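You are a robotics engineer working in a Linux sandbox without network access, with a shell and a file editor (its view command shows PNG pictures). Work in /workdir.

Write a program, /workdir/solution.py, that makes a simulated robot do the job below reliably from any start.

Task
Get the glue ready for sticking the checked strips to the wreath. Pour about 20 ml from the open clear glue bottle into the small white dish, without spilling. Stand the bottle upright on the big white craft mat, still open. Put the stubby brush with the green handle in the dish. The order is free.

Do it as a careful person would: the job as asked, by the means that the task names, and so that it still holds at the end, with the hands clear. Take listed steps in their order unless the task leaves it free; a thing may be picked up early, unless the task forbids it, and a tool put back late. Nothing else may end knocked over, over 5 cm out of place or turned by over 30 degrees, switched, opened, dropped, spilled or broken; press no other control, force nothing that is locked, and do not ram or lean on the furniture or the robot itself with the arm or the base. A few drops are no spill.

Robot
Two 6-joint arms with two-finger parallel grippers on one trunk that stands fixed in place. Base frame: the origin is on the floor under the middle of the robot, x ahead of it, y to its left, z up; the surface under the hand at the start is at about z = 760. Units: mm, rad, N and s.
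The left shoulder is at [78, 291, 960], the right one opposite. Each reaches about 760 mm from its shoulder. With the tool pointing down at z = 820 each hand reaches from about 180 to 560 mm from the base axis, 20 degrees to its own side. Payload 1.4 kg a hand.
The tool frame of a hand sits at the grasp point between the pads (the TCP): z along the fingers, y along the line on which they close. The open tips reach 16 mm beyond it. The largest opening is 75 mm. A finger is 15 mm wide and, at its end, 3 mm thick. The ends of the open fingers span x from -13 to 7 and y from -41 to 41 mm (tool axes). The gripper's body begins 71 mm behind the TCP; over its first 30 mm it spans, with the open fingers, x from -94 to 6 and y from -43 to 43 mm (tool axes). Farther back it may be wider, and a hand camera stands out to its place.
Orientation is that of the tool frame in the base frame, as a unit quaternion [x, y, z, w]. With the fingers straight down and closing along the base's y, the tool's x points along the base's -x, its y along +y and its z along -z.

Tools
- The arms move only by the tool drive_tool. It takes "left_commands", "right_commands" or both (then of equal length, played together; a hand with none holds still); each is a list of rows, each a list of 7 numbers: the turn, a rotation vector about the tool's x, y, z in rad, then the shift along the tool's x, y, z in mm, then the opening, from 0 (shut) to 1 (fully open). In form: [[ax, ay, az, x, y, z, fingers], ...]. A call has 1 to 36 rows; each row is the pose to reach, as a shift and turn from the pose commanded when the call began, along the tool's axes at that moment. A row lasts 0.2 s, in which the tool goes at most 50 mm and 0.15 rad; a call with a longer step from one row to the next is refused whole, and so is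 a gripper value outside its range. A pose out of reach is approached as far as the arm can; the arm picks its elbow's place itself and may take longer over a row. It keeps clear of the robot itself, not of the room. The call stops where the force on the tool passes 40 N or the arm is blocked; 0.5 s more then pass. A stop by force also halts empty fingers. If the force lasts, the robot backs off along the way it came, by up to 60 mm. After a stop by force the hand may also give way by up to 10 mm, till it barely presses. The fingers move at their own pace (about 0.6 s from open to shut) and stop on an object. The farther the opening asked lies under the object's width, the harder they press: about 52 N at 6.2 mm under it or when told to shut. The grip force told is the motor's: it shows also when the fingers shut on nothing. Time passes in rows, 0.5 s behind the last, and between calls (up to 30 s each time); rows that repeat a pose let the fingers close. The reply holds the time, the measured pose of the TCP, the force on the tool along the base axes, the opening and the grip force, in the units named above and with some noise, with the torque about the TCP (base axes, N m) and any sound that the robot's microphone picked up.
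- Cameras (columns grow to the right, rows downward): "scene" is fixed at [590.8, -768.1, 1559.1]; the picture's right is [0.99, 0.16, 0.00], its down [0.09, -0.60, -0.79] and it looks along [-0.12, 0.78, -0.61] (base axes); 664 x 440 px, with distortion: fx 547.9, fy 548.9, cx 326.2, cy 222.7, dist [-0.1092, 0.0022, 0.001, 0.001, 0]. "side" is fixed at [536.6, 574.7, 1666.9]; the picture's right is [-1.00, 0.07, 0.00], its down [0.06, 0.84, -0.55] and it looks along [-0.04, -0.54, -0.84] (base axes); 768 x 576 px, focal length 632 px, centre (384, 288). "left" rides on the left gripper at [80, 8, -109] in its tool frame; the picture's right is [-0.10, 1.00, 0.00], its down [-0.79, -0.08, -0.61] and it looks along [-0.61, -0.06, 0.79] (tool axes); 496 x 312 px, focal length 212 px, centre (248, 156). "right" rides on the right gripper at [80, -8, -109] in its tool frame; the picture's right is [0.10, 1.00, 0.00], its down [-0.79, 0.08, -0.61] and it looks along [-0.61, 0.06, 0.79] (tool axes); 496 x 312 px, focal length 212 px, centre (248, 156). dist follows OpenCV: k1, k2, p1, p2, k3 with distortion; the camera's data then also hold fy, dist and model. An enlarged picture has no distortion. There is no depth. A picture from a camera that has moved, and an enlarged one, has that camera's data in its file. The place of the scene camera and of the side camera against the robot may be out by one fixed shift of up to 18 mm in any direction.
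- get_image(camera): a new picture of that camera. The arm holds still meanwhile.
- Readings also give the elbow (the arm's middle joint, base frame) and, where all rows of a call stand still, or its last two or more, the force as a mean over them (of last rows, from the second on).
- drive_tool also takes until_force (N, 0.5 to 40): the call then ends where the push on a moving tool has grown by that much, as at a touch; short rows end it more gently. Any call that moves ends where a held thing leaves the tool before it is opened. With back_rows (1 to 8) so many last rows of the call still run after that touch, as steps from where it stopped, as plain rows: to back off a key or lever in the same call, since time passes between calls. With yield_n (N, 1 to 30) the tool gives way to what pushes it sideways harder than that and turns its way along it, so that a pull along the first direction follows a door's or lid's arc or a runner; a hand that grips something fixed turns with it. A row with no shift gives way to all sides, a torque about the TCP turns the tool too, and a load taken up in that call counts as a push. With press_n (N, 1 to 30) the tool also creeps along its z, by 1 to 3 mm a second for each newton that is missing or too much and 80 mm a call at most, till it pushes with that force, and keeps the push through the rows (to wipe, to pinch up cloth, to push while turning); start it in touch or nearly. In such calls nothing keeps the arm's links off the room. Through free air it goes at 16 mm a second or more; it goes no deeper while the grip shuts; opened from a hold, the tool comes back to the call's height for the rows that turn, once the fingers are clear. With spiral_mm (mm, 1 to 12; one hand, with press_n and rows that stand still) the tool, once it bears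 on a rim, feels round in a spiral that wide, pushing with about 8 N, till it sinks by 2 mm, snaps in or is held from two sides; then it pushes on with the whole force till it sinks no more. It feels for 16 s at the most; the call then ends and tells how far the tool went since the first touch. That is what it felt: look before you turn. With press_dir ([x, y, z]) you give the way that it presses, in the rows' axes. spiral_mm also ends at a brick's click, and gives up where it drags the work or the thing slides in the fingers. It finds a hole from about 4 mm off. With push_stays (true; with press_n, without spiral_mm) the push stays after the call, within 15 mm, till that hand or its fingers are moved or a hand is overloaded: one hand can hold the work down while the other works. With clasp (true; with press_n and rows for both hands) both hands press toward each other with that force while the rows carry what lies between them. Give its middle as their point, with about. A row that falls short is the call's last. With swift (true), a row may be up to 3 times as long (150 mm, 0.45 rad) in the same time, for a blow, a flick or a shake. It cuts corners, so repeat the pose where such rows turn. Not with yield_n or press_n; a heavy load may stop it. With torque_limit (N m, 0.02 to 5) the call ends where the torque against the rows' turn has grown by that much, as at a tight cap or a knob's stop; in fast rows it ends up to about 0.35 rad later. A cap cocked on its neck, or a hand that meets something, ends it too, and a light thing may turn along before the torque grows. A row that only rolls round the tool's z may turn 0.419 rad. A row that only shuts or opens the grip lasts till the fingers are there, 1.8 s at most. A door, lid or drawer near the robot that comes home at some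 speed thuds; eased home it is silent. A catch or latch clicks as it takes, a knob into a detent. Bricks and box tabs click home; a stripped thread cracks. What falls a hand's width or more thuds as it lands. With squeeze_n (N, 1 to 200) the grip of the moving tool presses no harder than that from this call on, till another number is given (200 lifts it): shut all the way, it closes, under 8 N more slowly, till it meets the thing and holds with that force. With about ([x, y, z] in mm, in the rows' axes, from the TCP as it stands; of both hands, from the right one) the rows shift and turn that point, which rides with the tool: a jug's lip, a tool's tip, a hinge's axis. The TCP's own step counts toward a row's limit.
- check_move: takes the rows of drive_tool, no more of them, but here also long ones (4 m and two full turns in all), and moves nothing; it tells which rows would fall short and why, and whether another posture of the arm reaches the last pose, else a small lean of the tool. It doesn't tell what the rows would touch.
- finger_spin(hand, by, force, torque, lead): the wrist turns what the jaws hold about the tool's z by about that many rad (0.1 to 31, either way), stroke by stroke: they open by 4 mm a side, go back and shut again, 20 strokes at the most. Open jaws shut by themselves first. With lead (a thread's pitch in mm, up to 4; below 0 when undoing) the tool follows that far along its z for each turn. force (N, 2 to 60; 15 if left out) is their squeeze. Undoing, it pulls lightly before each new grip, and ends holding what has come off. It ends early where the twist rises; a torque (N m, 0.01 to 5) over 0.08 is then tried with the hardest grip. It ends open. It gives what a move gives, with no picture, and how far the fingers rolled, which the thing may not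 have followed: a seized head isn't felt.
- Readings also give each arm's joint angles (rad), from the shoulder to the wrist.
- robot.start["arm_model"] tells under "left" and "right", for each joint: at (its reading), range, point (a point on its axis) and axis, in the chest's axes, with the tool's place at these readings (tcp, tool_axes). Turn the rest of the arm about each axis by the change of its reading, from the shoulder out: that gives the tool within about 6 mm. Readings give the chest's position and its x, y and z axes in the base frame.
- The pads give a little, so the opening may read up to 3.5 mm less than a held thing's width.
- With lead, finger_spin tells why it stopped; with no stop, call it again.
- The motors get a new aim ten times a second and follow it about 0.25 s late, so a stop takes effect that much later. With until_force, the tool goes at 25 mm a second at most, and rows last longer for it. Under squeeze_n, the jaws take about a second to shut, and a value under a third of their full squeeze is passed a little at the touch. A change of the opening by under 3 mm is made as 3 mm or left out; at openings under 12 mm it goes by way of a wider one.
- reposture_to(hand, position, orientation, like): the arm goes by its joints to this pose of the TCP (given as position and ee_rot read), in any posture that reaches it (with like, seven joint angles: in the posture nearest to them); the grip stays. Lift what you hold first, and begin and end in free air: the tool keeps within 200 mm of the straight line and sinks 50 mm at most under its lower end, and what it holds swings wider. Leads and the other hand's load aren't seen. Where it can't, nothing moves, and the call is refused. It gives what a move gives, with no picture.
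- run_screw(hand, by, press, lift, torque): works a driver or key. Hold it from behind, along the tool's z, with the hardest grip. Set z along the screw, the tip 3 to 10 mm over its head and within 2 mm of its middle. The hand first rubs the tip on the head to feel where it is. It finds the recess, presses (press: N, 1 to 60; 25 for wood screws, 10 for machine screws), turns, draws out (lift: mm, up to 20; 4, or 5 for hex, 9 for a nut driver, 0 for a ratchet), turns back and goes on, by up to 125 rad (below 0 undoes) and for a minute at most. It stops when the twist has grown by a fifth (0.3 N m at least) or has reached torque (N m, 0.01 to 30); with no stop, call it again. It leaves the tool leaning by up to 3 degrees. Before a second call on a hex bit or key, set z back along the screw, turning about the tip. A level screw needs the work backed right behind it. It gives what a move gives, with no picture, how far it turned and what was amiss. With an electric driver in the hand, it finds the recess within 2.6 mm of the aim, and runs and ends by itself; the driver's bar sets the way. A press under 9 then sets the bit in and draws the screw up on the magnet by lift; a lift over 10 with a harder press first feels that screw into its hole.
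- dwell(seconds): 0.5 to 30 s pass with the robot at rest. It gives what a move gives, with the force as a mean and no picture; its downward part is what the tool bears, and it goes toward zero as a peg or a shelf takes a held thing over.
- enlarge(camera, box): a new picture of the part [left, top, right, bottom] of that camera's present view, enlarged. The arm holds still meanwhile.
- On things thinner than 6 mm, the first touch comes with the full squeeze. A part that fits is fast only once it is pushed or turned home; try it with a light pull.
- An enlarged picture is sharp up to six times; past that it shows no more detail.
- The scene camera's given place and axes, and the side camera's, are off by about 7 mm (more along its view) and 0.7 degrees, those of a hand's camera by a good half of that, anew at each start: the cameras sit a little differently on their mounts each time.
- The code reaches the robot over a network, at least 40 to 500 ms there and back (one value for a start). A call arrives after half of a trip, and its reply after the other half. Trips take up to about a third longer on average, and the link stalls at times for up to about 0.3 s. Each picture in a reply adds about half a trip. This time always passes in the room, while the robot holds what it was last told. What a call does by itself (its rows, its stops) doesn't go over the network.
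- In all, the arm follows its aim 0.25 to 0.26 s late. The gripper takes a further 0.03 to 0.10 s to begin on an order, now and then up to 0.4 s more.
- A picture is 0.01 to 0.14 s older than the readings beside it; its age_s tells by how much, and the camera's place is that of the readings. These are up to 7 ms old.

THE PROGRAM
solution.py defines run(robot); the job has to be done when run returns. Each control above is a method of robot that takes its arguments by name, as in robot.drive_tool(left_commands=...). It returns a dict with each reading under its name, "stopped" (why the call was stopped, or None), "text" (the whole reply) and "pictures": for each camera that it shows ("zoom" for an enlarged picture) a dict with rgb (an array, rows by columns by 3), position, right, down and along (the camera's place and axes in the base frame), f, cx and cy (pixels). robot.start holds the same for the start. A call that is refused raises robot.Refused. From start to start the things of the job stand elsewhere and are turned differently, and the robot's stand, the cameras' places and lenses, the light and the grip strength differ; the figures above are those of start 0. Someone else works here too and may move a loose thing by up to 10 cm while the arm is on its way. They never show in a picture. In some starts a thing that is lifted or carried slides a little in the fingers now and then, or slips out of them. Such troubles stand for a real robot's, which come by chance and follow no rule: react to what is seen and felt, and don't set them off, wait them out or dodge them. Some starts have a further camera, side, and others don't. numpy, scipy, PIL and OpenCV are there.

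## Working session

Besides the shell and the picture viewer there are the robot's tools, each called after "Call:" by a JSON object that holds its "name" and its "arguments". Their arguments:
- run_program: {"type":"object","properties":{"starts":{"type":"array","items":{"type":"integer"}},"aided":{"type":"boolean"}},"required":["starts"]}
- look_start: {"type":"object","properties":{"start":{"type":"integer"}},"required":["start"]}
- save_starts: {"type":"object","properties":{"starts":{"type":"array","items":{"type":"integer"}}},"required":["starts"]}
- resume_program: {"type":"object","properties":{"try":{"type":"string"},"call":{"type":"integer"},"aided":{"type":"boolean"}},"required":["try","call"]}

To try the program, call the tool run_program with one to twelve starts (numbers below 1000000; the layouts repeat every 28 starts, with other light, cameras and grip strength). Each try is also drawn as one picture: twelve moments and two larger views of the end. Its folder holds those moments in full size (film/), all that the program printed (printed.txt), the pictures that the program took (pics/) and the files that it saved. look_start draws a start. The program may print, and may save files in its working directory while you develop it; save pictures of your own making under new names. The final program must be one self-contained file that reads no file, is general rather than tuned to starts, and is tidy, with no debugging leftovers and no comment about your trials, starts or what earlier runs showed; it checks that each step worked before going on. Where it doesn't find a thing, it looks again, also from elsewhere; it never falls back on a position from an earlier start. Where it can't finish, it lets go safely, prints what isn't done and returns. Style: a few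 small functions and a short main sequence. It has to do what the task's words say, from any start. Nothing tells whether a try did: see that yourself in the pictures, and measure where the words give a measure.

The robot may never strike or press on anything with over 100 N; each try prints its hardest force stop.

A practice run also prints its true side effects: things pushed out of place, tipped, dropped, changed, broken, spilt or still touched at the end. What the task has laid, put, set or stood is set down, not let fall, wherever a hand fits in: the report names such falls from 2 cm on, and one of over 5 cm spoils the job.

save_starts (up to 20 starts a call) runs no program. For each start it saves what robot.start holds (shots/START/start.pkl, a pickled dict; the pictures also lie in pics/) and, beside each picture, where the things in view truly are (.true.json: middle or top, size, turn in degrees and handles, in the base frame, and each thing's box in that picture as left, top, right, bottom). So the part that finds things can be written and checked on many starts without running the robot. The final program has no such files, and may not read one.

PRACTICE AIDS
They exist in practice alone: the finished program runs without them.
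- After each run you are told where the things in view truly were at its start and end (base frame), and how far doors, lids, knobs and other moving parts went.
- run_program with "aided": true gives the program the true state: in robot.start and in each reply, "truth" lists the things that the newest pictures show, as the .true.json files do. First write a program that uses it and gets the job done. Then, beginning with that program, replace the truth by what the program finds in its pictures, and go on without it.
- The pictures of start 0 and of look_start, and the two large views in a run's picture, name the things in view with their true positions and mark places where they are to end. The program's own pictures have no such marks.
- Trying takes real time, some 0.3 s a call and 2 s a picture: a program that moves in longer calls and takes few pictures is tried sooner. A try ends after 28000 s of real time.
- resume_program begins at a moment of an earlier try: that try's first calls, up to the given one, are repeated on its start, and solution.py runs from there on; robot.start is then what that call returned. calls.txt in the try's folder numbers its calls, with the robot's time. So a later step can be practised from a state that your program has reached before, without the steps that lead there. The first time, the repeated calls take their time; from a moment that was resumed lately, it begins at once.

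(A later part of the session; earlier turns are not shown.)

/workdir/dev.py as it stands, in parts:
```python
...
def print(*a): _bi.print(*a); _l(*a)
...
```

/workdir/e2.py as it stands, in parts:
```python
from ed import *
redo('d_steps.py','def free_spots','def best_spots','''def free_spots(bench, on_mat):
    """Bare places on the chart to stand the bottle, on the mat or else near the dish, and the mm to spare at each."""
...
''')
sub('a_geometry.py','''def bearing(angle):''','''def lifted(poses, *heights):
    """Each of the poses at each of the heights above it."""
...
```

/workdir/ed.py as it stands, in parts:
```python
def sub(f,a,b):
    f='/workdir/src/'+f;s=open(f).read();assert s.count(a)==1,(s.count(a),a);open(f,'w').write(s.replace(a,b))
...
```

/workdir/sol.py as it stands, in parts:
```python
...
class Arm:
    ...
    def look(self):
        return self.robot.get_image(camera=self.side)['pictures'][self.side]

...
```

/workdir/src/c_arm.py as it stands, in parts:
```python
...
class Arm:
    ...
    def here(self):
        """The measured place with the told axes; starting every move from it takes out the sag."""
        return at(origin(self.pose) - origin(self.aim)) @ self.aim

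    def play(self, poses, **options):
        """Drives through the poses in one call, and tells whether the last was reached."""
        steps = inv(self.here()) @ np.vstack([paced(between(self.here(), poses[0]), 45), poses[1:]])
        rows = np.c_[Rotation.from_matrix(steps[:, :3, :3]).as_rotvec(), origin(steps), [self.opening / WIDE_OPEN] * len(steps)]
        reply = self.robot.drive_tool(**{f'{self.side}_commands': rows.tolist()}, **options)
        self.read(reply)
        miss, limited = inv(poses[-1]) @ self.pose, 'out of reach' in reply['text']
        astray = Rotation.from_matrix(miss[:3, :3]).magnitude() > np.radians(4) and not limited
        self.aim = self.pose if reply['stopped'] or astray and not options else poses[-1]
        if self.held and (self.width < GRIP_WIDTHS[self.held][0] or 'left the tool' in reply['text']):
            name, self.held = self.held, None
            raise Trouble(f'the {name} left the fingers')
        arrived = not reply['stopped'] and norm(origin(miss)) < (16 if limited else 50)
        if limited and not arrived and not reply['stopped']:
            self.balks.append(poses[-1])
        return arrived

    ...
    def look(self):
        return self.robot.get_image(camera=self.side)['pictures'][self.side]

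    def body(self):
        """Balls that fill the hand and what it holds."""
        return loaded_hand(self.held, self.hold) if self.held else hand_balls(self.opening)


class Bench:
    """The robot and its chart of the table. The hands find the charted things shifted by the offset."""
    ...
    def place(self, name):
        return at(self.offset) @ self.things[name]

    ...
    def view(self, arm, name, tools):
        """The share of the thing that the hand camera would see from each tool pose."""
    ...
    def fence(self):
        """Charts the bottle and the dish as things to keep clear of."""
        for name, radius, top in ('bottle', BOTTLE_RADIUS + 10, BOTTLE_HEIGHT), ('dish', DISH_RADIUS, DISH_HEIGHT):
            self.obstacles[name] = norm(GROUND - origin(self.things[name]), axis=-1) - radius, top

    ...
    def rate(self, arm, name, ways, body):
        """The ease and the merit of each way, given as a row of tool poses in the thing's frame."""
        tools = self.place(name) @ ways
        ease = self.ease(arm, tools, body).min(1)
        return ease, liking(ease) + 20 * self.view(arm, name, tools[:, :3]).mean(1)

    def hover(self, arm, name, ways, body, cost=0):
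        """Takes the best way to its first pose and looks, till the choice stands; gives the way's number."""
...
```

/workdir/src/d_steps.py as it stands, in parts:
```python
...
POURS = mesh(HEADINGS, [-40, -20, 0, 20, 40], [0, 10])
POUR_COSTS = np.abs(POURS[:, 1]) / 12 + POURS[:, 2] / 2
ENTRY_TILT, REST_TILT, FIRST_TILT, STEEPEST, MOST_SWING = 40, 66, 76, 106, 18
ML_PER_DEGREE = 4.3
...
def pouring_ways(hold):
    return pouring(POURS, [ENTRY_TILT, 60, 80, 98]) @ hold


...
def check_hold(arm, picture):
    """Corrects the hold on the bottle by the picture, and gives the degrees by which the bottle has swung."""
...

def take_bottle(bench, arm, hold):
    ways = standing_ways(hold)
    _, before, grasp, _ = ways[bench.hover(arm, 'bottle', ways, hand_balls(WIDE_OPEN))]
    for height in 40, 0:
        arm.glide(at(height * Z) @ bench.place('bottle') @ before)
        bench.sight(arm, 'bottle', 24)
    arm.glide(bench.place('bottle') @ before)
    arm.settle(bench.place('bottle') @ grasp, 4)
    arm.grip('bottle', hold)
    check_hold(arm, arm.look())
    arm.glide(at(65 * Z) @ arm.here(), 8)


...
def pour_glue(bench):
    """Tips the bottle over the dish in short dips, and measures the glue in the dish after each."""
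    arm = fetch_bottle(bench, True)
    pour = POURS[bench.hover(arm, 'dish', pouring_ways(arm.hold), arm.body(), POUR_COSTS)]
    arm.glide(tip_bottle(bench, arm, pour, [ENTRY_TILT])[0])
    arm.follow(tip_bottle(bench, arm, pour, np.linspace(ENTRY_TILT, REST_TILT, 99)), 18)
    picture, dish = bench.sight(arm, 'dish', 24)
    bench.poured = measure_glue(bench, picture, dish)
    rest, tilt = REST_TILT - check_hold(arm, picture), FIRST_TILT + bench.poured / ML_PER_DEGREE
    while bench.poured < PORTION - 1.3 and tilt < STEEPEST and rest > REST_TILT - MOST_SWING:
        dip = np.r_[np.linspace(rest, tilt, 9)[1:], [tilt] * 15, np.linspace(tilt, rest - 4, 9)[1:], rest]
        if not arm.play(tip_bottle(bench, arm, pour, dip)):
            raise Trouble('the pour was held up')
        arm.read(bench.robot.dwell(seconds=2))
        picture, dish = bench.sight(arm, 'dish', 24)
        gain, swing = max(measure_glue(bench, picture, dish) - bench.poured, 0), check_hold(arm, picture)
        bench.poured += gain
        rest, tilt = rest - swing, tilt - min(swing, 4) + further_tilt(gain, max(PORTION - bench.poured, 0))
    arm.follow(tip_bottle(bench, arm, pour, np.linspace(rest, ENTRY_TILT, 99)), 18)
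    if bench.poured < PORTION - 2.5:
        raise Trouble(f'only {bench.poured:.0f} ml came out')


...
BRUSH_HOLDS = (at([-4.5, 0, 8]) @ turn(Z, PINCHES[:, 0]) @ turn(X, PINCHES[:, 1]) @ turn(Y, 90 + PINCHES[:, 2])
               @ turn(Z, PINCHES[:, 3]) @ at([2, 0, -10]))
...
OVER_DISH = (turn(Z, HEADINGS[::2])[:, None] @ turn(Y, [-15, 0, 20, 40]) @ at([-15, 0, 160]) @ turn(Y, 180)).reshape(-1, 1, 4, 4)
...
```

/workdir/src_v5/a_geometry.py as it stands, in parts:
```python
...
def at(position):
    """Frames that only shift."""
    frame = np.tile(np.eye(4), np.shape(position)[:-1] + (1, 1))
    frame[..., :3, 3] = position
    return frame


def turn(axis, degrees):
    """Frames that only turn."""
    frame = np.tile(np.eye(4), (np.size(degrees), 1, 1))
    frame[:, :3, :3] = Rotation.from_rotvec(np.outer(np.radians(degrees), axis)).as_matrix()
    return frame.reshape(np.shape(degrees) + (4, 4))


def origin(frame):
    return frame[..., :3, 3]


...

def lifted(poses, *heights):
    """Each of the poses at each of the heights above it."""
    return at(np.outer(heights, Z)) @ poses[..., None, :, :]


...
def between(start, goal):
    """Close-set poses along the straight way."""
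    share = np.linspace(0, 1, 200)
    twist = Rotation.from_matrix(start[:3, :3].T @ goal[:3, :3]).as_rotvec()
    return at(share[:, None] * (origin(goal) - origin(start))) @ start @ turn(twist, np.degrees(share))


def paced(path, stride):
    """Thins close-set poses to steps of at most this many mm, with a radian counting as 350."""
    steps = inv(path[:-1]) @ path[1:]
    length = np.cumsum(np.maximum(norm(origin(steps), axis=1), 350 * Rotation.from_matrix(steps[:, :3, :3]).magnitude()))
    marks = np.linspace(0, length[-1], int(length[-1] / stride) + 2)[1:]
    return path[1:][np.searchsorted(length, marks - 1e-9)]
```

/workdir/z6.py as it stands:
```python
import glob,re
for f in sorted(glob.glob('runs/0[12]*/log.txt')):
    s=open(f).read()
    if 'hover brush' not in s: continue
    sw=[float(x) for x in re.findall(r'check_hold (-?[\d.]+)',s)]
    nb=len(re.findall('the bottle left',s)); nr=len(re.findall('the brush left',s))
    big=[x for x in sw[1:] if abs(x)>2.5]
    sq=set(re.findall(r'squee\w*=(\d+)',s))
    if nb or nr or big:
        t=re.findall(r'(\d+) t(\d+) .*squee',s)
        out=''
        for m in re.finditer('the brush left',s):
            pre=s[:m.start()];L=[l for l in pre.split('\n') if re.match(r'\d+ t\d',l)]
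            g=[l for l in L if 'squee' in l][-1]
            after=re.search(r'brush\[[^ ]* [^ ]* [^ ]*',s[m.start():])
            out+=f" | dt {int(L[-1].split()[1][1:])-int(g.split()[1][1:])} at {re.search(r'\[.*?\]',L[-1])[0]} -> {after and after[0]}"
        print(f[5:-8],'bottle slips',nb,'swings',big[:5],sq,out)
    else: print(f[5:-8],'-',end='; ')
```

```bash
cd /workdir; cat > e1.py <<'EOF'
from ed import *
sub('d_steps.py',"ENTRY_TILT, REST_TILT, FIRST_TILT, STEEPEST, MOST_SWING = 40, 66, 76, 106, 18","ENTRY_TILT, REST_TILT, FIRST_TILT, STEEPEST = 40, 66, 76, 106")
sub('d_steps.py',"def take_bottle(",'''def still_firm(hold, first):
    """Whether the bottle has slid and swung so little since the first hold that it need not be taken anew."""
    return norm(origin(hold) - origin(first)) < 16 and np.degrees(angle_between(hold, first)) < 18


def take_bottle(''')
sub('d_steps.py',"""    pour = POURS[bench.hover(arm, 'dish', pouring_ways(arm.hold), arm.body(), POUR_COSTS)]
""","""    first, pour = arm.hold, POURS[bench.hover(arm, 'dish', pouring_ways(arm.hold), arm.body(), POUR_COSTS)]
    check_hold(arm, arm.look())
""")
sub('d_steps.py',"rest > REST_TILT - MOST_SWING:","still_firm(arm.hold, first):")
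sub('a_geometry.py',"def lifted(",'''def angle_between(frame, other):
    return Rotation.from_matrix((inv(frame) @ other)[..., :3, :3]).magnitude()


def lifted(''')
sub('a_geometry.py',"""    steps = inv(path[:-1]) @ path[1:]
    length = np.cumsum(np.maximum(norm(origin(steps), axis=1), 350 * Rotation.from_matrix(steps[:, :3, :3]).magnitude()))
""","""    length = np.cumsum(np.maximum(norm(origin(path[1:] - path[:-1]), axis=1), 350 * angle_between(path[1:], path[:-1])))
""")
sub('c_arm.py',"""        miss, limited = inv(poses[-1]) @ self.pose, 'out of reach' in reply['text']
        astray = Rotation.from_matrix(miss[:3, :3]).magnitude() > np.radians(4) and not limited
""","""        miss, limited = norm(origin(poses[-1] - self.pose)), 'out of reach' in reply['text']
        astray = angle_between(poses[-1], self.pose) > np.radians(4) and not limited
""")
sub('c_arm.py',"norm(origin(miss)) < (16","miss < (16")
EOF
python3 e1.py; ./mk.sh; ls *.py | tr '\n' ' ' | head -c 600; python3 - <<'EOF'
from dv import *
import types
class R:
    start=start(24)
b=Bench(R);arm=b.arms[0]
b.things={'dish':at([238,200,760.]),'bottle':at([212,600,760.]),'brush':at([224.6,-.3,760])@turn(Z,-27)};b.offset=np.array([-11,35.3,6]);b.fence()
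print(paced(between(arm.here(),arm.here()),45).shape,paced(between(arm.here(),at(100*Z)@arm.here()),45)[:,2,3])
arm.opening=50
print(b.view(arm,'brush',b.place('brush')@lifted(BRUSH_HOLDS[74],45,0)))
for d in [238,200],[520,40],[350,-180],[380,-40]:
    b.things['dish']=at([*d,760.]);b.fence()
    for a in b.arms:
        e,m=b.rate(a,'dish',OVER_DISH,a.body());k=m.argmax();print(d,a.side,k//4*15,k%4,e[k].round(),m[k].round(),origin(b.place('dish')@OVER_DISH[k,0]))
EOF
```

```text
arm.py dbg.py dev.py dv.py e1.py e2.py ed.py exp1.py exp2.py exp3.py exp4.py feat0.py geo.py grip_view.py kin0.py lib1.py ov.py pnp.py prof.py res.py see.py sheet.py sol.py sol_v3.py sol_v4.py sol_v5.py solution.py survey.py survey2.py t1.py t2.py t3.py t4.py t5.py t6.py t7.py t8.py t9.py tk.py truth.py u1.py u2.py u3.py u4.py u5.py w1.py w10.py w11.py w12.py w2.py w3.py w4.py w5.py w6.py w7.py w8.py w9.py x1.py x2.py x3.py x4.py y1.py y2.py y3.py y4.py y5.py y6.py y7.py y8.py y9.py z1.py z2.py z3.py z4.py z5.py z6.py z7.py z8.py z9.py (1, 4, 4) [1031.87 1065.03 1098.2 ]
[0.67 0.33]
[238, 200] left 240 1 54.0 44.0 [234.5  248.29 926.  ]
[238, 200] right 315 3 44.0 44.0 [291.6  170.7  898.21]
[520, 40] left 330 0 78.0 45.0 [460.59 103.25 916.67]
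[520, 40] right 165 3 32.0 41.0 [420.76  98.94 898.21]
[350, -180] left 60 3 67.0 45.0 [384.68 -65.58 898.21]
[350, -180] right 0 0 101.0 45.0 [ 283.1  -144.7   916.67]
[380, -40] left 315 0 98.0 45.0 [329.47  34.83 916.67]
[380, -40] right 45 0 100.0 45.0 [329.47 -44.23 916.67]
```

Call:
{"name": "run_program", "arguments": {"starts": [60,69,78,80,74,43,14,34,33,75], "aided": true}}

```text
start 60: the program ran to its end; ended at 317 s after 114 calls; force stops 0; side effects: none; picture: runs/028_start60/film.png
truly, at the start (base frame, mm): tacky glue bottle middle [358.0, -217.0, 818.0], turned -30.0 degrees; glue dish middle [425.0, 6.0, 775.0], turned 156.0 degrees; craft mat middle [733.0, 52.0, 761.0], turned -90.0 degrees; stubby brush middle [203.0, -148.0, 767.0], turned -94.0 degrees; glue bottle cap middle [300.0, -280.0, 779.0], turned -90.0 degrees; spring clamp middle [443.0, 205.0, 765.0], turned -75.0 degrees; fifth clamp jaw middle [455.0, 212.0, 765.0], turned to -0.0 degrees (shut 0.0, open 34.0); glue stick middle [523.0, -348.0, 774.0], slid to 0.0 (shut 0.0, open 60.0); spring clamp middle [463.0, 270.0, 765.0], turned -24.0 degrees; fourth clamp jaw middle [465.0, 283.0, 765.0], turned to -0.0 degrees (shut 0.0, open 34.0); spring clamp middle [456.0, 323.0, 765.0], turned 22.0 degrees; third clamp jaw middle [448.0, 334.0, 765.0], turned to -0.0 degrees (shut 0.0, open 34.0); glue gun switch middle [574.0, -427.0, 789.0], slid to -0.0 (shut 0.0, open 6.0); glue gun middle [636.0, -382.0, 774.0], turned 6.0 degrees; glue gun trigger middle [616.0, -377.0, 774.0], turned to -0.0 degrees (shut 0.0, open 17.0); spring clamp middle [462.0, 379.0, 765.0], turned -12.0 degrees
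truly, at the end (base frame, mm): tacky glue bottle middle [597.0, -141.0, 820.0], turned -43.0 degrees; glue dish middle [426.0, 5.0, 775.0], turned 155.0 degrees; craft mat middle [733.0, 52.0, 761.0], turned -90.0 degrees; stubby brush middle [426.0, 14.0, 785.0], turned -86.0 degrees
truly, parts that move: fifth clamp jaw turns from 0 (shut) to 34 (open) degrees: -0 at the start, -0 to -0 on the way, -0 at the end; glue stick slides from 0 (shut) to 60 (open) mm: 0 at the start, 0 to 0 on the way, 0 at the end; fourth clamp jaw turns from 0 (shut) to 34 (open) degrees: -0 at the start, -0 to -0 on the way, -0 at the end; third clamp jaw turns from 0 (shut) to 34 (open) degrees: -0 at the start, -0 to -0 on the way, -0 at the end; glue gun switch slides from 0 (shut) to 6 (open) mm: -0 at the start, -0 to -0 on the way, -0 at the end; glue gun trigger turns from 0 (shut) to 17 (open) degrees: -0 at the start, -0 to -0 on the way, -0 at the end; second clamp jaw turns from 0 (shut) to 34 (open) degrees: -0 at the start, -0 to -0 on the way, -0 at the end
The dish holds about 19.7 ml of glue.

start 69: the program ran to its end; ended at 317 s after 115 calls; force stops 0; side effects: none; picture: runs/028_start69/film.png
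truly, at the start (base frame, mm): tacky glue bottle middle [400.0, -291.0, 818.0], turned 120.0 degrees; glue dish middle [314.0, 115.0, 775.0], turned -88.0 degrees; craft mat middle [733.0, 52.0, 761.0], turned -90.0 degrees; stubby brush middle [211.0, -40.0, 767.0], turned 161.0 degrees; glue bottle cap middle [300.0, -280.0, 779.0], turned -90.0 degrees; spring clamp middle [443.0, 205.0, 765.0], turned -75.0 degrees; fifth clamp jaw middle [455.0, 212.0, 765.0], turned to -0.0 degrees (shut 0.0, open 34.0); glue stick middle [523.0, -348.0, 774.0], slid to 0.0 (shut 0.0, open 60.0); spring clamp middle [463.0, 270.0, 765.0], turned -24.0 degrees; fourth clamp jaw middle [465.0, 283.0, 765.0], turned to -0.0 degrees (shut 0.0, open 34.0); sponge middle [460.0, -725.0, 776.0]; spring clamp middle [456.0, 323.0, 765.0], turned 22.0 degrees; third clamp jaw middle [448.0, 334.0, 765.0], turned to -0.0 degrees (shut 0.0, open 34.0); glue gun middle [636.0, -382.0, 774.0], turned 6.0 degrees; glue gun trigger middle [616.0, -377.0, 774.0], turned to -0.0 degrees (shut 0.0, open 17.0); spring clamp middle [462.0, 379.0, 765.0], turned -12.0 degrees
truly, at the end (base frame, mm): tacky glue bottle middle [604.0, -136.0, 820.0], turned 150.0 degrees; glue dish middle [315.0, 115.0, 775.0], turned -90.0 degrees; craft mat middle [733.0, 52.0, 761.0], turned -90.0 degrees; stubby brush middle [309.0, 121.0, 785.0], turned -39.0 degrees; glue bottle cap middle [300.0, -280.0, 779.0], turned -90.0 degrees
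truly, parts that move: fifth clamp jaw turns from 0 (shut) to 34 (open) degrees: -0 at the start, -0 to -0 on the way, -0 at the end; glue stick slides from 0 (shut) to 60 (open) mm: 0 at the start, 0 to 0 on the way, 0 at the end; fourth clamp jaw turns from 0 (shut) to 34 (open) degrees: -0 at the start, -0 to -0 on the way, -0 at the end; third clamp jaw turns from 0 (shut) to 34 (open) degrees: -0 at the start, -0 to -0 on the way, -0 at the end; glue gun trigger turns from 0 (shut) to 17 (open) degrees: -0 at the start, -0 to -0 on the way, -0 at the end; glue gun switch slides from 0 (shut) to 6 (open) mm: -0 at the start, -0 to -0 on the way, -0 at the end; second clamp jaw turns from 0 (shut) to 34 (open) degrees: -0 at the start, -0 to -0 on the way, -0 at the end; first clamp jaw turns from 0 (shut) to 34 (open) degrees: -0 at the start, -0 to -0 on the way, -0 at the end
The dish holds about 21.0 ml of glue.

start 78: the program ran to its end; ended at 386 s after 152 calls; force stops 0; side effects: none; picture: runs/028_start78/film.png
truly, at the start (base frame, mm): tacky glue bottle middle [640.0, -29.0, 818.0], turned 63.0 degrees; glue dish middle [487.0, -63.0, 775.0], turned 6.0 degrees; craft mat middle [764.0, 273.0, 761.0], turned -45.0 degrees; stubby brush middle [582.0, -189.0, 767.0], turned 87.0 degrees; spring clamp middle [452.0, 176.0, 765.0], turned -30.0 degrees; third clamp jaw middle [363.0, 270.0, 765.0], turned to -0.0 degrees (shut 0.0, open 34.0); spring clamp middle [376.0, 268.0, 765.0], turned 67.0 degrees; spring clamp middle [419.0, 235.0, 765.0], turned 21.0 degrees; fifth clamp jaw middle [455.0, 189.0, 765.0], turned to -0.0 degrees (shut 0.0, open 34.0); fourth clamp jaw middle [411.0, 247.0, 765.0], turned to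 -0.0 degrees (shut 0.0, open 34.0); spring clamp middle [342.0, 312.0, 765.0], turned 33.0 degrees; second clamp jaw middle [331.0, 321.0, 765.0], turned to -0.0 degrees (shut 0.0, open 34.0); spring clamp middle [305.0, 345.0, 765.0], turned 55.0 degrees; first clamp jaw middle [292.0, 350.0, 765.0], turned to -0.0 degrees (shut 0.0, open 34.0)
truly, at the end (base frame, mm): tacky glue bottle middle [552.0, 325.0, 820.0], turned -36.0 degrees; glue dish middle [487.0, -64.0, 775.0], turned 6.0 degrees; craft mat middle [764.0, 273.0, 761.0], turned -45.0 degrees; stubby brush middle [487.0, -55.0, 785.0], turned -96.0 degrees; wire wreath ring middle [247.0, 502.0, 767.0], turned -33.0 degrees; fabric strip middle [196.0, 744.0, 762.0], its own corners [[41.0, 566.0, 762.0], [394.0, 872.0, 760.0], [371.0, 907.0, 760.0], [12.0, 595.0, 765.0]], 100% lying open; first clamp jaw middle [292.0, 350.0, 765.0], turned to -0.0 degrees (shut 0.0, open 34.0); stringy fabric strip middle [274.0, 715.0, 762.0], its own corners [[107.0, 550.0, 760.0], [482.0, 831.0, 763.0], [460.0, 866.0, 761.0], [77.0, 579.0, 765.0]], 100% lying open; spring clamp middle [305.0, 345.0, 765.0], turned 55.0 degrees; fabric strip middle [174.0, 822.0, 762.0], its own corners [[24.0, 638.0, 762.0], [360.0, 967.0, 760.0], [333.0, 999.0, 760.0], [-5.0, 668.0, 760.0]], 100% lying open; second clamp jaw middle [331.0, 321.0, 765.0], turned to -0.0 degrees (shut 0.0, open 34.0)
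truly, parts that move: third clamp jaw turns from 0 (shut) to 34 (open) degrees: -0 at the start, -0 to -0 on the way, -0 at the end; fifth clamp jaw turns from 0 (shut) to 34 (open) degrees: -0 at the start, -0 to -0 on the way, -0 at the end; fourth clamp jaw turns from 0 (shut) to 34 (open) degrees: -0 at the start, -0 to -0 on the way, -0 at the end; second clamp jaw turns from 0 (shut) to 34 (open) degrees: -0 at the start, -0 to -0 on the way, -0 at the end; first clamp jaw turns from 0 (shut) to 34 (open) degrees: -0 at the start, -0 to -0 on the way, -0 at the end; glue stick slides from 0 (shut) to 60 (open) mm: 0 at the start, 0 to 0 on the way, 0 at the end; glue gun trigger turns from 0 (shut) to 17 (open) degrees: -0 at the start, -0 to -0 on the way, -0 at the end
put_brush: the brush left the fingers
The dish holds about 20.3 ml of glue.

start 80: the program ran to its end; ended at 262 s after 99 calls; force stops 0; side effects: none; picture: runs/028_start80/film.png
truly, at the start (base frame, mm): tacky glue bottle middle [387.0, 185.0, 818.0], turned 147.0 degrees; glue dish middle [223.0, 222.0, 775.0], turned 20.0 degrees; craft mat middle [446.0, 520.0, 761.0], turned -45.0 degrees; stubby brush middle [228.0, 15.0, 767.0], turned -15.0 degrees; spring clamp middle [133.0, 423.0, 765.0], turned -30.0 degrees; fifth clamp jaw middle [137.0, 436.0, 765.0], turned to -0.0 degrees (shut 0.0, open 34.0); glue bottle cap middle [375.0, -21.0, 779.0], turned -45.0 degrees; spring clamp middle [101.0, 483.0, 765.0], turned 21.0 degrees; fourth clamp jaw middle [93.0, 494.0, 765.0], turned to -0.0 degrees (shut 0.0, open 34.0); near fabric edge middle [363.0, 564.0, 771.0], its own corners [[344.0, 560.0, 764.0], [445.0, 390.0, 763.0], [478.0, 414.0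, 765.0], [372.0, 575.0, 772.0]], 67% lying open; spring clamp middle [58.0, 516.0, 765.0], turned 67.0 degrees; thread tangle middle [500.0, 494.0, 764.0]; third clamp jaw middle [45.0, 518.0, 765.0], turned to -0.0 degrees (shut 0.0, open 34.0); check fabric middle [411.0, 581.0, 774.0], its own corners [[373.0, 575.0, 772.0], [478.0, 415.0, 767.0], [521.0, 414.0, 771.0], [427.0, 590.0, 779.0]], 48% lying open; loose thread middle [522.0, 506.0, 763.0]; far fabric edge middle [454.0, 584.0, 773.0], its own corners [[427.0, 590.0, 780.0], [522.0, 415.0, 772.0], [547.0, 432.0, 766.0], [462.0, 593.0, 763.0]], 47% lying open
truly, at the end (base frame, mm): tacky glue bottle middle [210.0, 616.0, 820.0], turned 95.0 degrees; glue dish middle [224.0, 222.0, 775.0], turned 20.0 degrees; craft mat middle [446.0, 520.0, 761.0], turned -45.0 degrees; stubby brush middle [215.0, 225.0, 785.0], turned -23.0 degrees; spring clamp middle [23.0, 559.0, 765.0], turned 33.0 degrees; second clamp jaw middle [13.0, 569.0, 765.0], turned to -0.0 degrees (shut 0.0, open 34.0); spring clamp middle [-13.0, 593.0, 765.0], turned 55.0 degrees; third clamp jaw middle [45.0, 518.0, 765.0], turned to -0.0 degrees (shut 0.0, open 34.0); first clamp jaw middle [-26.0, 597.0, 765.0], turned to -0.0 degrees (shut 0.0, open 34.0); spring clamp middle [58.0, 516.0, 765.0], turned 67.0 degrees; fourth clamp jaw middle [93.0, 494.0, 765.0], turned to -0.0 degrees (shut 0.0, open 34.0); spring clamp middle [101.0, 483.0, 765.0], turned 21.0 degrees; fifth clamp jaw middle [137.0, 436.0, 765.0], turned to -0.0 degrees (shut 0.0, open 34.0); spring clamp middle [133.0, 423.0, 765.0], turned -30.0 degrees; wire wreath ring middle [-71.0, 750.0, 767.0], turned -33.0 degrees; near fabric edge middle [363.0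, 564.0, 771.0], its own corners [[344.0, 560.0, 764.0], [445.0, 390.0, 763.0], [478.0, 414.0, 765.0], [372.0, 575.0, 772.0]], 67% lying open
truly, parts that move: fifth clamp jaw turns from 0 (shut) to 34 (open) degrees: -0 at the start, -0 to -0 on the way, -0 at the end; fourth clamp jaw turns from 0 (shut) to 34 (open) degrees: -0 at the start, -0 to -0 on the way, -0 at the end; third clamp jaw turns from 0 (shut) to 34 (open) degrees: -0 at the start, -0 to -0 on the way, -0 at the end; second clamp jaw turns from 0 (shut) to 34 (open) degrees: -0 at the start, -0 to -0 on the way, -0 at the end; first clamp jaw turns from 0 (shut) to 34 (open) degrees: -0 at the start, -0 to -0 on the way, -0 at the end; glue stick slides from 0 (shut) to 60 (open) mm: 0 at the start, 0 to 0 on the way, 0 at the end; glue gun trigger turns from 0 (shut) to 17 (open) degrees: -0 at the start, -0 to -0 on the way, -0 at the end; glue gun switch slides from 0 (shut) to 6 (open) mm: -0 at the start, -0 to -0 on the way, -0 at the end
The dish holds about 19.1 ml of glue.

start 74: the program ran to its end; ended at 518 s after 210 calls; force stops 0; side effects: none; picture: runs/028_start74/film.png
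truly, at the start (base frame, mm): tacky glue bottle middle [149.0, -473.0, 818.0], turned 161.0 degrees; glue dish middle [348.0, -180.0, 775.0], turned 140.0 degrees; craft mat middle [591.0, -517.0, 761.0], turned -135.0 degrees; stubby brush middle [221.0, -410.0, 767.0], turned -160.0 degrees; glue bottle cap middle [50.0, -445.0, 779.0], turned -135.0 degrees; spring clamp middle [494.0, -204.0, 765.0], turned -120.0 degrees; fifth clamp jaw middle [507.0, -208.0, 765.0], turned to -0.0 degrees (shut 0.0, open 34.0); spring clamp middle [554.0, -172.0, 765.0], turned -69.0 degrees; fourth clamp jaw middle [565.0, -164.0, 765.0], turned to -0.0 degrees (shut 0.0, open 34.0); spring clamp middle [587.0, -129.0, 765.0], turned -23.0 degrees; third clamp jaw middle [588.0, -115.0, 765.0], turned to -0.0 degrees (shut 0.0, open 34.0); glue stick middle [159.0, -652.0, 774.0], slid to 0.0 (shut 0.0, open 60.0); spring clamp middle [630.0, -94.0, 765.0], turned -57.0 degrees; second clamp jaw middle [639.0, -84.0, 765.0], turned to -0.0 degrees (shut 0.0, open 34.0)
truly, at the end (base frame, mm): tacky glue bottle middle [380.0, -562.0, 820.0], turned -79.0 degrees; glue dish middle [348.0, -180.0, 775.0], turned 140.0 degrees; craft mat middle [591.0, -517.0, 761.0], turned -135.0 degrees; stubby brush middle [351.0, -188.0, 785.0], turned 115.0 degrees; glue bottle cap middle [50.0, -445.0, 779.0], turned -135.0 degrees; glue stick middle [159.0, -652.0, 774.0], slid to 0.0 (shut 0.0, open 60.0); glue gun switch middle [140.0, -743.0, 789.0], slid to -0.0 (shut 0.0, open 6.0); glue gun middle [215.0, -756.0, 774.0], turned -39.0 degrees; glue gun trigger middle [205.0, -737.0, 774.0], turned to -0.0 degrees (shut 0.0, open 17.0); sponge middle [-152.0, -873.0, 776.0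]; clear ruler middle [337.0, -686.0, 763.0], turned -130.0 degrees
truly, parts that move: fifth clamp jaw turns from 0 (shut) to 34 (open) degrees: -0 at the start, -0 to -0 on the way, -0 at the end; fourth clamp jaw turns from 0 (shut) to 34 (open) degrees: -0 at the start, -0 to -0 on the way, -0 at the end; third clamp jaw turns from 0 (shut) to 34 (open) degrees: -0 at the start, -0 to -0 on the way, -0 at the end; glue stick slides from 0 (shut) to 60 (open) mm: 0 at the start, 0 to 0 on the way, 0 at the end; second clamp jaw turns from 0 (shut) to 34 (open) degrees: -0 at the start, -0 to -0 on the way, -0 at the end; glue gun switch slides from 0 (shut) to 6 (open) mm: -0 at the start, -0 to -0 on the way, -0 at the end; glue gun trigger turns from 0 (shut) to 17 (open) degrees: -0 at the start, -0 to -0 on the way, -0 at the end; first clamp jaw turns from 0 (shut) to 34 (open) degrees: -0 at the start, -0 to -0 on the way, -0 at the end
pour_glue: only 0 ml came out
put_brush: the brush is not where it was seen
put_brush: the brush left the fingers
The dish holds about 19.7 ml of glue.

start 43: the program ran to its end; ended at 290 s after 109 calls; force stops 0; side effects: none; picture: runs/028_start43/film.png
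truly, at the start (base frame, mm): tacky glue bottle middle [417.0, -203.0, 818.0], turned -141.0 degrees; glue dish middle [382.0, 127.0, 775.0], turned -153.0 degrees; craft mat middle [783.0, 52.0, 761.0], turned -90.0 degrees; stubby brush middle [278.0, -214.0, 767.0], turned -170.0 degrees; spring clamp middle [493.0, 205.0, 765.0], turned -75.0 degrees; fifth clamp jaw middle [505.0, 212.0, 765.0], turned to -0.0 degrees (shut 0.0, open 34.0); glue bottle cap middle [350.0, -280.0, 779.0], turned -90.0 degrees; spring clamp middle [513.0, 270.0, 765.0], turned -24.0 degrees; fourth clamp jaw middle [515.0, 283.0, 765.0], turned to -0.0 degrees (shut 0.0, open 34.0); spring clamp middle [506.0, 323.0, 765.0], turned 22.0 degrees; third clamp jaw middle [498.0, 334.0, 765.0], turned to -0.0 degrees (shut 0.0, open 34.0); spring clamp middle [512.0, 379.0, 765.0], turned -12.0 degrees; second clamp jaw middle [512.0, 393.0, 765.0], turned to -0.0 degrees (shut 0.0, open 34.0); glue stick middle [573.0, -348.0, 774.0], slid to 0.0 (shut 0.0, open 60.0); spring clamp middle [510.0, 428.0, 765.0], turned 10.0 degrees; sponge middle [510.0, -725.0, 776.0]
truly, at the end (base frame, mm): tacky glue bottle middle [640.0, -173.0, 820.0], turned -121.0 degrees; glue dish middle [382.0, 126.0, 775.0], turned -153.0 degrees; craft mat middle [783.0, 52.0, 761.0], turned -90.0 degrees; stubby brush middle [388.0, 133.0, 785.0], turned -132.0 degrees
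truly, parts that move: fifth clamp jaw turns from 0 (shut) to 34 (open) degrees: -0 at the start, -0 to -0 on the way, -0 at the end; fourth clamp jaw turns from 0 (shut) to 34 (open) degrees: -0 at the start, -0 to -0 on the way, -0 at the end; third clamp jaw turns from 0 (shut) to 34 (open) degrees: -0 at the start, -0 to -0 on the way, -0 at the end; second clamp jaw turns from 0 (shut) to 34 (open) degrees: -0 at the start, -0 to -0 on the way, -0 at the end; glue stick slides from 0 (shut) to 60 (open) mm: 0 at the start, 0 to 0 on the way, 0 at the end; glue gun trigger turns from 0 (shut) to 17 (open) degrees: -0 at the start, -0 to -0 on the way, -0 at the end; first clamp jaw turns from 0 (shut) to 34 (open) degrees: -0 at the start, -0 to -0 on the way, -0 at the end; glue gun switch slides from 0 (shut) to 6 (open) mm: -0 at the start, -0 to -0 on the way, -0 at the end
The dish holds about 19.1 ml of glue.

start 14: the program ran to its end; ended at 473 s after 195 calls; force stops 0; side effects: none; picture: runs/028_start14/film.png
truly, at the start (base frame, mm): tacky glue bottle middle [456.0, -138.0, 818.0], turned -109.0 degrees; glue dish middle [351.0, 66.0, 775.0], turned -166.0 degrees; craft mat middle [783.0, 102.0, 761.0], turned -90.0 degrees; stubby brush middle [393.0, -52.0, 767.0], turned 125.0 degrees; spring clamp middle [493.0, 255.0, 765.0], turned -75.0 degrees; fifth clamp jaw middle [505.0, 262.0, 765.0], turned to -0.0 degrees (shut 0.0, open 34.0); glue bottle cap middle [350.0, -230.0, 779.0], turned -90.0 degrees; spring clamp middle [513.0, 320.0, 765.0], turned -24.0 degrees; fourth clamp jaw middle [515.0, 333.0, 765.0], turned to -0.0 degrees (shut 0.0, open 34.0); spring clamp middle [506.0, 373.0, 765.0],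 turned 22.0 degrees; third clamp jaw middle [498.0, 384.0, 765.0], turned to -0.0 degrees (shut 0.0, open 34.0); sponge middle [510.0, -675.0, 776.0]; glue stick middle [573.0, -298.0, 774.0], slid to 0.0 (shut 0.0, open 60.0); spring clamp middle [512.0, 429.0, 765.0], turned -12.0 degrees; glue gun switch middle [624.0, -377.0, 789.0], slid to -0.0 (shut 0.0, open 6.0); second clamp jaw middle [512.0, 443.0, 765.0], turned to -0.0 degrees (shut 0.0, open 34.0)
truly, at the end (base frame, mm): tacky glue bottle middle [690.0, -82.0, 820.0], turned -163.0 degrees; glue dish middle [350.0, 66.0, 775.0], turned -166.0 degrees; craft mat middle [783.0, 102.0, 761.0], turned -90.0 degrees; stubby brush middle [356.0, 72.0, 785.0], turned -134.0 degrees
truly, parts that move: fifth clamp jaw turns from 0 (shut) to 34 (open) degrees: -0 at the start, -0 to -0 on the way, -0 at the end; fourth clamp jaw turns from 0 (shut) to 34 (open) degrees: -0 at the start, -0 to -0 on the way, -0 at the end; third clamp jaw turns from 0 (shut) to 34 (open) degrees: -0 at the start, -0 to -0 on the way, -0 at the end; glue stick slides from 0 (shut) to 60 (open) mm: 0 at the start, 0 to 0 on the way, 0 at the end; glue gun switch slides from 0 (shut) to 6 (open) mm: -0 at the start, -0 to -0 on the way, -0 at the end; second clamp jaw turns from 0 (shut) to 34 (open) degrees: -0 at the start, -0 to -0 on the way, -0 at the end; glue gun trigger turns from 0 (shut) to 17 (open) degrees: -0 at the start, -0 to -0 on the way, -0 at the end; first clamp jaw turns from 0 (shut) to 34 (open) degrees: -0 at the start, -0 to -0 on the way, -0 at the end
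pour_glue: the bottle left the fingers
stand_bottle: no place for the bottle is within reach
put_brush: the brush left the fingers
The dish holds about 19.7 ml of glue.

start 34: the program ran to its end; ended at 441 s after 178 calls; force stops 0; side effects: glue dish was pushed out of place; picture: runs/028_start34/film.png
truly, at the start (base frame, mm): tacky glue bottle middle [361.0, -59.0, 818.0], turned 153.0 degrees; glue dish middle [392.0, 84.0, 775.0], turned 66.0 degrees; craft mat middle [783.0, 52.0, 761.0], turned -90.0 degrees; stubby brush middle [290.0, -141.0, 767.0], turned 150.0 degrees; glue bottle cap middle [350.0, -280.0, 779.0], turned -90.0 degrees; spring clamp middle [493.0, 205.0, 765.0], turned -75.0 degrees; fifth clamp jaw middle [505.0, 212.0, 765.0], turned to -0.0 degrees (shut 0.0, open 34.0); spring clamp middle [513.0, 270.0, 765.0], turned -24.0 degrees; fourth clamp jaw middle [515.0, 283.0, 765.0], turned to -0.0 degrees (shut 0.0, open 34.0); spring clamp middle [506.0, 323.0, 765.0], turned 22.0 degrees; third clamp jaw middle [498.0, 334.0, 765.0], turned to -0.0 degrees (shut 0.0, open 34.0); spring clamp middle [512.0, 379.0, 765.0], turned -12.0 degrees; glue stick middle [573.0, -348.0, 774.0], slid to 0.0 (shut 0.0, open 60.0); second clamp jaw middle [512.0, 393.0, 765.0], turned to -0.0 degrees (shut 0.0, open 34.0); spring clamp middle [510.0, 428.0, 765.0], turned 10.0 degrees; first clamp jaw middle [504.0, 441.0, 765.0], turned to -0.0 degrees (shut 0.0, open 34.0)
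truly, at the end (base frame, mm): tacky glue bottle middle [630.0, -169.0, 820.0], turned 134.0 degrees; glue dish middle [336.0, 108.0, 775.0], turned 63.0 degrees; craft mat middle [783.0, 52.0, 761.0], turned -90.0 degrees; stubby brush middle [398.0, 97.0, 767.0], turned -96.0 degrees
truly, parts that move: fifth clamp jaw turns from 0 (shut) to 34 (open) degrees: -0 at the start, -0 to -0 on the way, -0 at the end; fourth clamp jaw turns from 0 (shut) to 34 (open) degrees: -0 at the start, -0 to -0 on the way, -0 at the end; third clamp jaw turns from 0 (shut) to 34 (open) degrees: -0 at the start, -0 to -0 on the way, -0 at the end; glue stick slides from 0 (shut) to 60 (open) mm: 0 at the start, 0 to 0 on the way, 0 at the end; second clamp jaw turns from 0 (shut) to 34 (open) degrees: -0 at the start, -0 to -0 on the way, -0 at the end; first clamp jaw turns from 0 (shut) to 34 (open) degrees: -0 at the start, -0 to -0 on the way, -0 at the end; glue gun switch slides from 0 (shut) to 6 (open) mm: -0 at the start, -0 to -0 on the way, -0 at the end; glue gun trigger turns from 0 (shut) to 17 (open) degrees: -0 at the start, -0 to -0 on the way, -0 at the end
put_brush: the brush is not where it was seen
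put_brush: the dish is not where it was seen
put_brush: the dish is not where it was seen
put_brush: the dish is not where it was seen
put_brush: the dish is not where it was seen
put_brush: the dish is not where it was seen
put_brush: the dish is not where it was seen
put_brush: the dish is not where it was seen
Not done: put brush
The dish holds about 22.2 ml of glue.

start 33: the program ran to its end; ended at 317 s after 123 calls; force stops 0; side effects: stencil brush tipped; picture: runs/028_start33/film.png
truly, at the start (base frame, mm): tacky glue bottle middle [371.0, -169.0, 818.0], turned -139.0 degrees; glue dish middle [288.0, 101.0, 775.0], turned 3.0 degrees; craft mat middle [733.0, 102.0, 761.0], turned -90.0 degrees; stubby brush middle [276.0, -29.0, 767.0], turned -77.0 degrees; glue bottle cap middle [300.0, -230.0, 779.0], turned -90.0 degrees; spring clamp middle [443.0, 255.0, 765.0], turned -75.0 degrees; fifth clamp jaw middle [455.0, 262.0, 765.0], turned to -0.0 degrees (shut 0.0, open 34.0); spring clamp middle [463.0, 320.0, 765.0], turned -24.0 degrees; fourth clamp jaw middle [465.0, 333.0, 765.0], turned to -0.0 degrees (shut 0.0, open 34.0); spring clamp middle [456.0, 373.0, 765.0], turned 22.0 degrees; glue stick middle [523.0, -298.0, 774.0], slid to 0.0 (shut 0.0, open 60.0); third clamp jaw middle [448.0, 384.0, 765.0], turned to -0.0 degrees (shut 0.0, open 34.0); spring clamp middle [462.0, 429.0, 765.0], turned -12.0 degrees; second clamp jaw middle [462.0, 443.0, 765.0], turned to -0.0 degrees (shut 0.0, open 34.0); glue gun middle [636.0, -332.0, 774.0], turned 6.0 degrees; glue gun switch middle [574.0, -377.0, 789.0], slid to -0.0 (shut 0.0, open 6.0)
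truly, at the end (base frame, mm): tacky glue bottle middle [586.0, -73.0, 820.0], turned 91.0 degrees; glue dish middle [289.0, 101.0, 775.0], turned 4.0 degrees; craft mat middle [734.0, 102.0, 761.0], turned -90.0 degrees; stubby brush middle [286.0, 100.0, 791.0], turned 23.0 degrees
truly, parts that move: fifth clamp jaw turns from 0 (shut) to 34 (open) degrees: -0 at the start, -0 to -0 on the way, -0 at the end; fourth clamp jaw turns from 0 (shut) to 34 (open) degrees: -0 at the start, -0 to -0 on the way, -0 at the end; glue stick slides from 0 (shut) to 60 (open) mm: 0 at the start, 0 to 0 on the way, 0 at the end; third clamp jaw turns from 0 (shut) to 34 (open) degrees: -0 at the start, -0 to -0 on the way, -0 at the end; second clamp jaw turns from 0 (shut) to 34 (open) degrees: -0 at the start, -0 to -0 on the way, -0 at the end; glue gun switch slides from 0 (shut) to 6 (open) mm: -0 at the start, -0 to -0 on the way, -0 at the end; glue gun trigger turns from 0 (shut) to 17 (open) degrees: -0 at the start, -0 to -0 on the way, -0 at the end; first clamp jaw turns from 0 (shut) to 34 (open) degrees: -0 at the start, -0 to -0 on the way, -0 at the end
stand_bottle: the right arm was held up
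put_brush: the brush is not where it was seen
The dish holds about 19.1 ml of glue.

start 75: the program ran to its end; ended at 368 s after 139 calls; force stops 0; side effects: none; picture: runs/028_start75/film.png
truly, at the start (base frame, mm): tacky glue bottle middle [642.0, -15.0, 818.0], turned -165.0 degrees; glue dish middle [513.0, 41.0, 775.0], turned -161.0 degrees; craft mat middle [764.0, 273.0, 761.0], turned -45.0 degrees; stubby brush middle [500.0, -181.0, 767.0], turned 142.0 degrees; third clamp jaw middle [363.0, 270.0, 765.0], turned to -0.0 degrees (shut 0.0, open 34.0); spring clamp middle [376.0, 268.0, 765.0], turned 67.0 degrees; spring clamp middle [419.0, 235.0, 765.0], turned 21.0 degrees; spring clamp middle [342.0, 312.0, 765.0], turned 33.0 degrees; fourth clamp jaw middle [411.0, 247.0, 765.0], turned to -0.0 degrees (shut 0.0, open 34.0); second clamp jaw middle [331.0, 321.0, 765.0], turned to -0.0 degrees (shut 0.0, open 34.0); spring clamp middle [452.0, 176.0, 765.0], turned -30.0 degrees; spring clamp middle [305.0, 345.0, 765.0], turned 55.0 degrees; fifth clamp jaw middle [455.0, 189.0, 765.0], turned to -0.0 degrees (shut 0.0, open 34.0); first clamp jaw middle [292.0, 350.0, 765.0], turned to -0.0 degrees (shut 0.0, open 34.0); wire wreath ring middle [247.0, 502.0, 767.0], turned -33.0 degrees
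truly, at the end (base frame, mm): tacky glue bottle middle [552.0, 300.0, 820.0], turned 172.0 degrees; glue dish middle [513.0, 46.0, 775.0], turned -160.0 degrees; craft mat middle [764.0, 273.0, 761.0], turned -45.0 degrees; stubby brush middle [523.0, 44.0, 785.0], turned 160.0 degrees; wire wreath ring middle [247.0, 502.0, 767.0], turned -33.0 degrees; fabric strip middle [196.0, 744.0, 762.0], its own corners [[41.0, 566.0, 762.0], [394.0, 872.0, 760.0], [371.0, 907.0, 760.0], [12.0, 595.0, 765.0]], 100% lying open; first clamp jaw middle [292.0, 350.0, 765.0], turned to -0.0 degrees (shut 0.0, open 34.0); spring clamp middle [305.0, 345.0, 765.0], turned 55.0 degrees; stringy fabric strip middle [274.0, 715.0, 762.0], its own corners [[107.0, 550.0, 760.0], [482.0, 831.0, 763.0], [460.0, 866.0, 761.0], [77.0, 579.0, 765.0]], 100% lying open; fabric strip middle [174.0, 822.0, 762.0], its own corners [[24.0, 638.0, 762.0], [360.0, 967.0, 760.0], [333.0, 999.0, 760.0], [-5.0, 668.0, 760.0]], 100% lying open; second clamp jaw middle [331.0, 321.0, 765.0], turned to -0.0 degrees (shut 0.0, open 34.0); spring clamp middle [342.0, 312.0, 765.0], turned 33.0 degrees
truly, parts that move: third clamp jaw turns from 0 (shut) to 34 (open) degrees: -0 at the start, -0 to -0 on the way, -0 at the end; fourth clamp jaw turns from 0 (shut) to 34 (open) degrees: -0 at the start, -0 to -0 on the way, -0 at the end; second clamp jaw turns from 0 (shut) to 34 (open) degrees: -0 at the start, -0 to -0 on the way, -0 at the end; fifth clamp jaw turns from 0 (shut) to 34 (open) degrees: -0 at the start, -0 to -0 on the way, -0 at the end; first clamp jaw turns from 0 (shut) to 34 (open) degrees: -0 at the start, -0 to -0 on the way, -0 at the end; glue stick slides from 0 (shut)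 to 60 (open) mm: 0 at the start, 0 to 0 on the way, 0 at the end; glue gun trigger turns from 0 (shut) to 17 (open) degrees: -0 at the start, -0 to -0 on the way, -0 at the end
put_brush: the brush is not where it was seen
The dish holds about 24.2 ml of glue.
```

```bash
cd /workdir; cp -r src src_v6; python3 z6.py | grep -A1 028_ | grep dt | sed 's/.*028_/028_/' | cut -c1-200; F() { grep -v "locate \(dish\|bottle\) .* 760.\] yaw0$" | sed -E 's/get_image //; s/ w [0-9.]+ / /; s/ F \[[^]]*\]//' | cut -c1-${1:-120}; }; n=$(grep -n "put_brush: the dish" runs/028_start34/log.txt | head -1 | cut -d: -f1); sed -n "$((n-36)),${n}p" runs/028_start34/log.txt | F
```

```text
028_start14 bottle slips 1 swings [2.7, 2.9, -4.2] {'25', '5'}  | dt 3 at [402 -73 816] -> brush[403 -61 767]/112/0
028_start74 bottle slips 0 swings [2.8, 3.8, 2.9, 3.0] {'25', '5'}  | dt 5 at [334 -245 878] -> brush[383 -323 767]/29/0
028_start78 bottle slips 0 swings [3.4, 3.0] {'25', '5'}  | dt 7 at [578 -136 874] -> brush[580 -192 767]/120/0
> offset [22.4 24.1 2.4] view 1.00
91 t273 r 1r [311 -213 779] err [5 1 1] 1.2d
92 t274 r 1r [311 -213 779] err [4 1 1] 2.0d
93 t274 r 1r [310 -213 778] err [4 1 1] 2.6d
94 t275 r 1r [310 -212 779] err [4 1 1] 3.6d
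95 t280 r 12r [306 -215 778] press=3 squee=5 err [-4 -3 -1] 2.9d
96 t283 r 8r [289 -220 828] err [-17 -5 -11] 0.9d
97 t284 r 3r [308 -213 842] err [2 2 3] 0.5d
98 t288 r 13r [435 -76 891] err [-1 -1 2] 0.5d
99 t291 r 13r [485 57 884] err [4 0 2] 0.9d
100 right brush[484 37 836]/-106/60
> locate dish 1.18 [397.8 102.1 768.9] lean[-3. -1.9] yaw-0
> offset [14.3 25.2 8.8] view 1.00
> hover dish right 35 ease [79.5 9.7]
101 t293 r 3r [471 73 868] err [-2 0 0] 0.5d
102 right brush[470 53 820]/-105/60
> locate dish 1.17 [397.4 101.6 770.1] lean[-3.2 -1.9] yaw-0
> offset [13.8 24.7 10.] view 1.00
103 t296 r 9r [400 116 854] err [2 -2 -10] 0.6d
104 t298 r 2r [397 117 859] err [-1 -1 -5] 0.8d
105 t299 r 1r [397 119 865] err [-1 1 1] 0.8d
106 t300 r 6r [400 122 851] err [2 4 17] 0.7d
107 t303 r 7r [402 127 839] err [4 9 14] 3.3d
108 t304 r 5r [396 117 819] err [-2 -1 -6] 2.4d
109 t305 r 1r [397 116 818] err [1 -1 -1] 2.3d
110 t308 r 8r [390 106 842] err [-7 -10 -22] 1.2d
111 t310 r 7r [391 108 918] err [1 1 -2] 1.0d
112 t313 r 9r [358 60 935] err [2 -1 14] 0.7d
113 right dish[336 108 775]/63/0 brush[398 97 767]/-96/0
> locate dish 0.50 [355.3 131.6 757.8] lean[0.9 -0.7] yaw0
114 t314 r 2r [310 46 933] err [-1 0 -8] 0.3d
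115 right
> locate dish 0.60 [357.4 138.9 750.] lean[-3.2 3.5] yaw0
116 t316 r 2r [369 19 946] err [-2 3 6] 0.6d
117 right
> locate dish 0.61 [355.4 123.6 759.7] lean[0.7 -1.7] yaw0
put_brush: the dish is not where it was seen
```

```bash
cd /workdir; for d in runs/028*; do echo -n "${d:14}: "; sed -n '/squee=5/,$p' $d/log.txt | grep -E "get_image.*brush\[|^put_b|squee=5" | sed -E 's/^([0-9]+) t.* w ([0-9.]+) .*squee.*/G\1 w\2/; s/^([0-9]+) get_image .*brush\[[^ ]* [^ ]* ([0-9]*)\]\/([-0-9]*)\/([0-9]*).*/\1:z\2,t\4/; s/put_brush: the //' | head -9 | tr '\n' ' '; echo; done; n=$(grep -n "brush_is_in" runs/028_start33/log.txt | head -1 | cut -d: -f1); sed -n "$((n-24)),${n}p" runs/028_start33/log.txt | grep -v "offset" | cut -c1-100
```

```text
14: G157 w29.0 brush left the fingers 162:z767,t0 G173 w29.0 178:z872,t40 180:z843,t41 188:z785,t29 
33: G98 w13.9 103:z873,t93 105:z849,t93 114:z791,t91 
34: G95 w28.5 100:z836,t60 102:z820,t60 113:z767,t0 dish is not where it was seen dish is not where it was seen dish is not where it was seen dish is not where it was seen dish is not where it was seen 
43: G88 w28.9 91:z862,t32 93:z849,t36 102:z785,t29 
60: G92 w28.8 95:z870,t33 97:z849,t33 107:z785,t29 
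69: G92 w28.9 96:z864,t31 98:z852,t31 107:z785,t29 
74: G163 w28.9 brush left the fingers 170:z767,t0 G187 w28.9 190:z890,t32 192:z849,t33 203:z785,t29 
75: G116 w29.2 120:z875,t36 122:z837,t37 131:z785,t29 
78: G103 w30.4 brush left the fingers 113:z767,t0 G128 w30.2 134:z857,t29 136:z847,t29 145:z785,t29 
80: G79 w29.0 83:z860,t29 85:z848,t29 93:z785,t29 
98 t272 l 12r [254 -49 787] F [-1 1 7] w 13.9 press=3 squee=5 err [1 -2 -2] 0.2d
99 t274 l 8r [254 -46 824] F [0 0 -3] w 13.9 err [-1 3 -22] 1.1d
100 t276 l 3r [255 -48 847] F [-2 3 -2] w 13.9 err [0 1 1] 1.2d
101 t280 l 16r [301 -18 910] F [-7 5 -2] w 13.9 err [3 -3 10] 1.1d
102 t284 l 16r [343 80 893] F [-10 3 -3] w 13.9 err [7 -5 -5] 3.3d
103 get_image left brush[365 97 873]/22/93
> locate dish 1.31 [288.3 85. 761.9] lean[-1.2 0.8] yaw0
> hover dish left 3 ease [45.6 8.5]
104 t287 l 13r [358 62 871] F [-1 0 1] w 13.9 err [1 0 5] 3.3d
105 get_image left brush[380 81 849]/23/93
> locate dish 1.40 [287.3 83.9 758.6] lean[-2.5 1.] yaw0
106 t291 l 10r [257 82 852] F [5 -1 -2] w 13.9 err [-8 7 -4] 0.9d
107 t292 l 2r [267 75 860] F [-4 2 0] w 13.9 err [1 -1 4] 1.1d
108 t293 l 6r [266 74 829] F [-2 1 2] w 13.9 err [0 -2 2] 1.0d
109 t295 l 3r [264 76 818] F [1 1 3] w 13.9 err [-1 0 1] 0.6d
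110 t296 l 1r [264 76 817] F [0 0 2] w 49.9 err [-1 0 -1] 0.4d
111 t298 l 8r [262 78 853] F [0 0 -2] w 49.9 err [-2 2 -9] 1.0d
112 t300 l 6r [262 77 920] F [0 0 -3] w 49.9 err [0 -1 0] 1.0d
113 t305 l 21r [285 138 916] F [5 -2 1] w 49.9 err [-1 -3 6] 0.7d
114 get_image left dish[289 101 775]/4/0 brush[286 100 791]/23/91
> locate dish 0.83 [302. 80.6 768.8] lean[-2.6 4.7] yaw0
> brush_is_in_dish True
```

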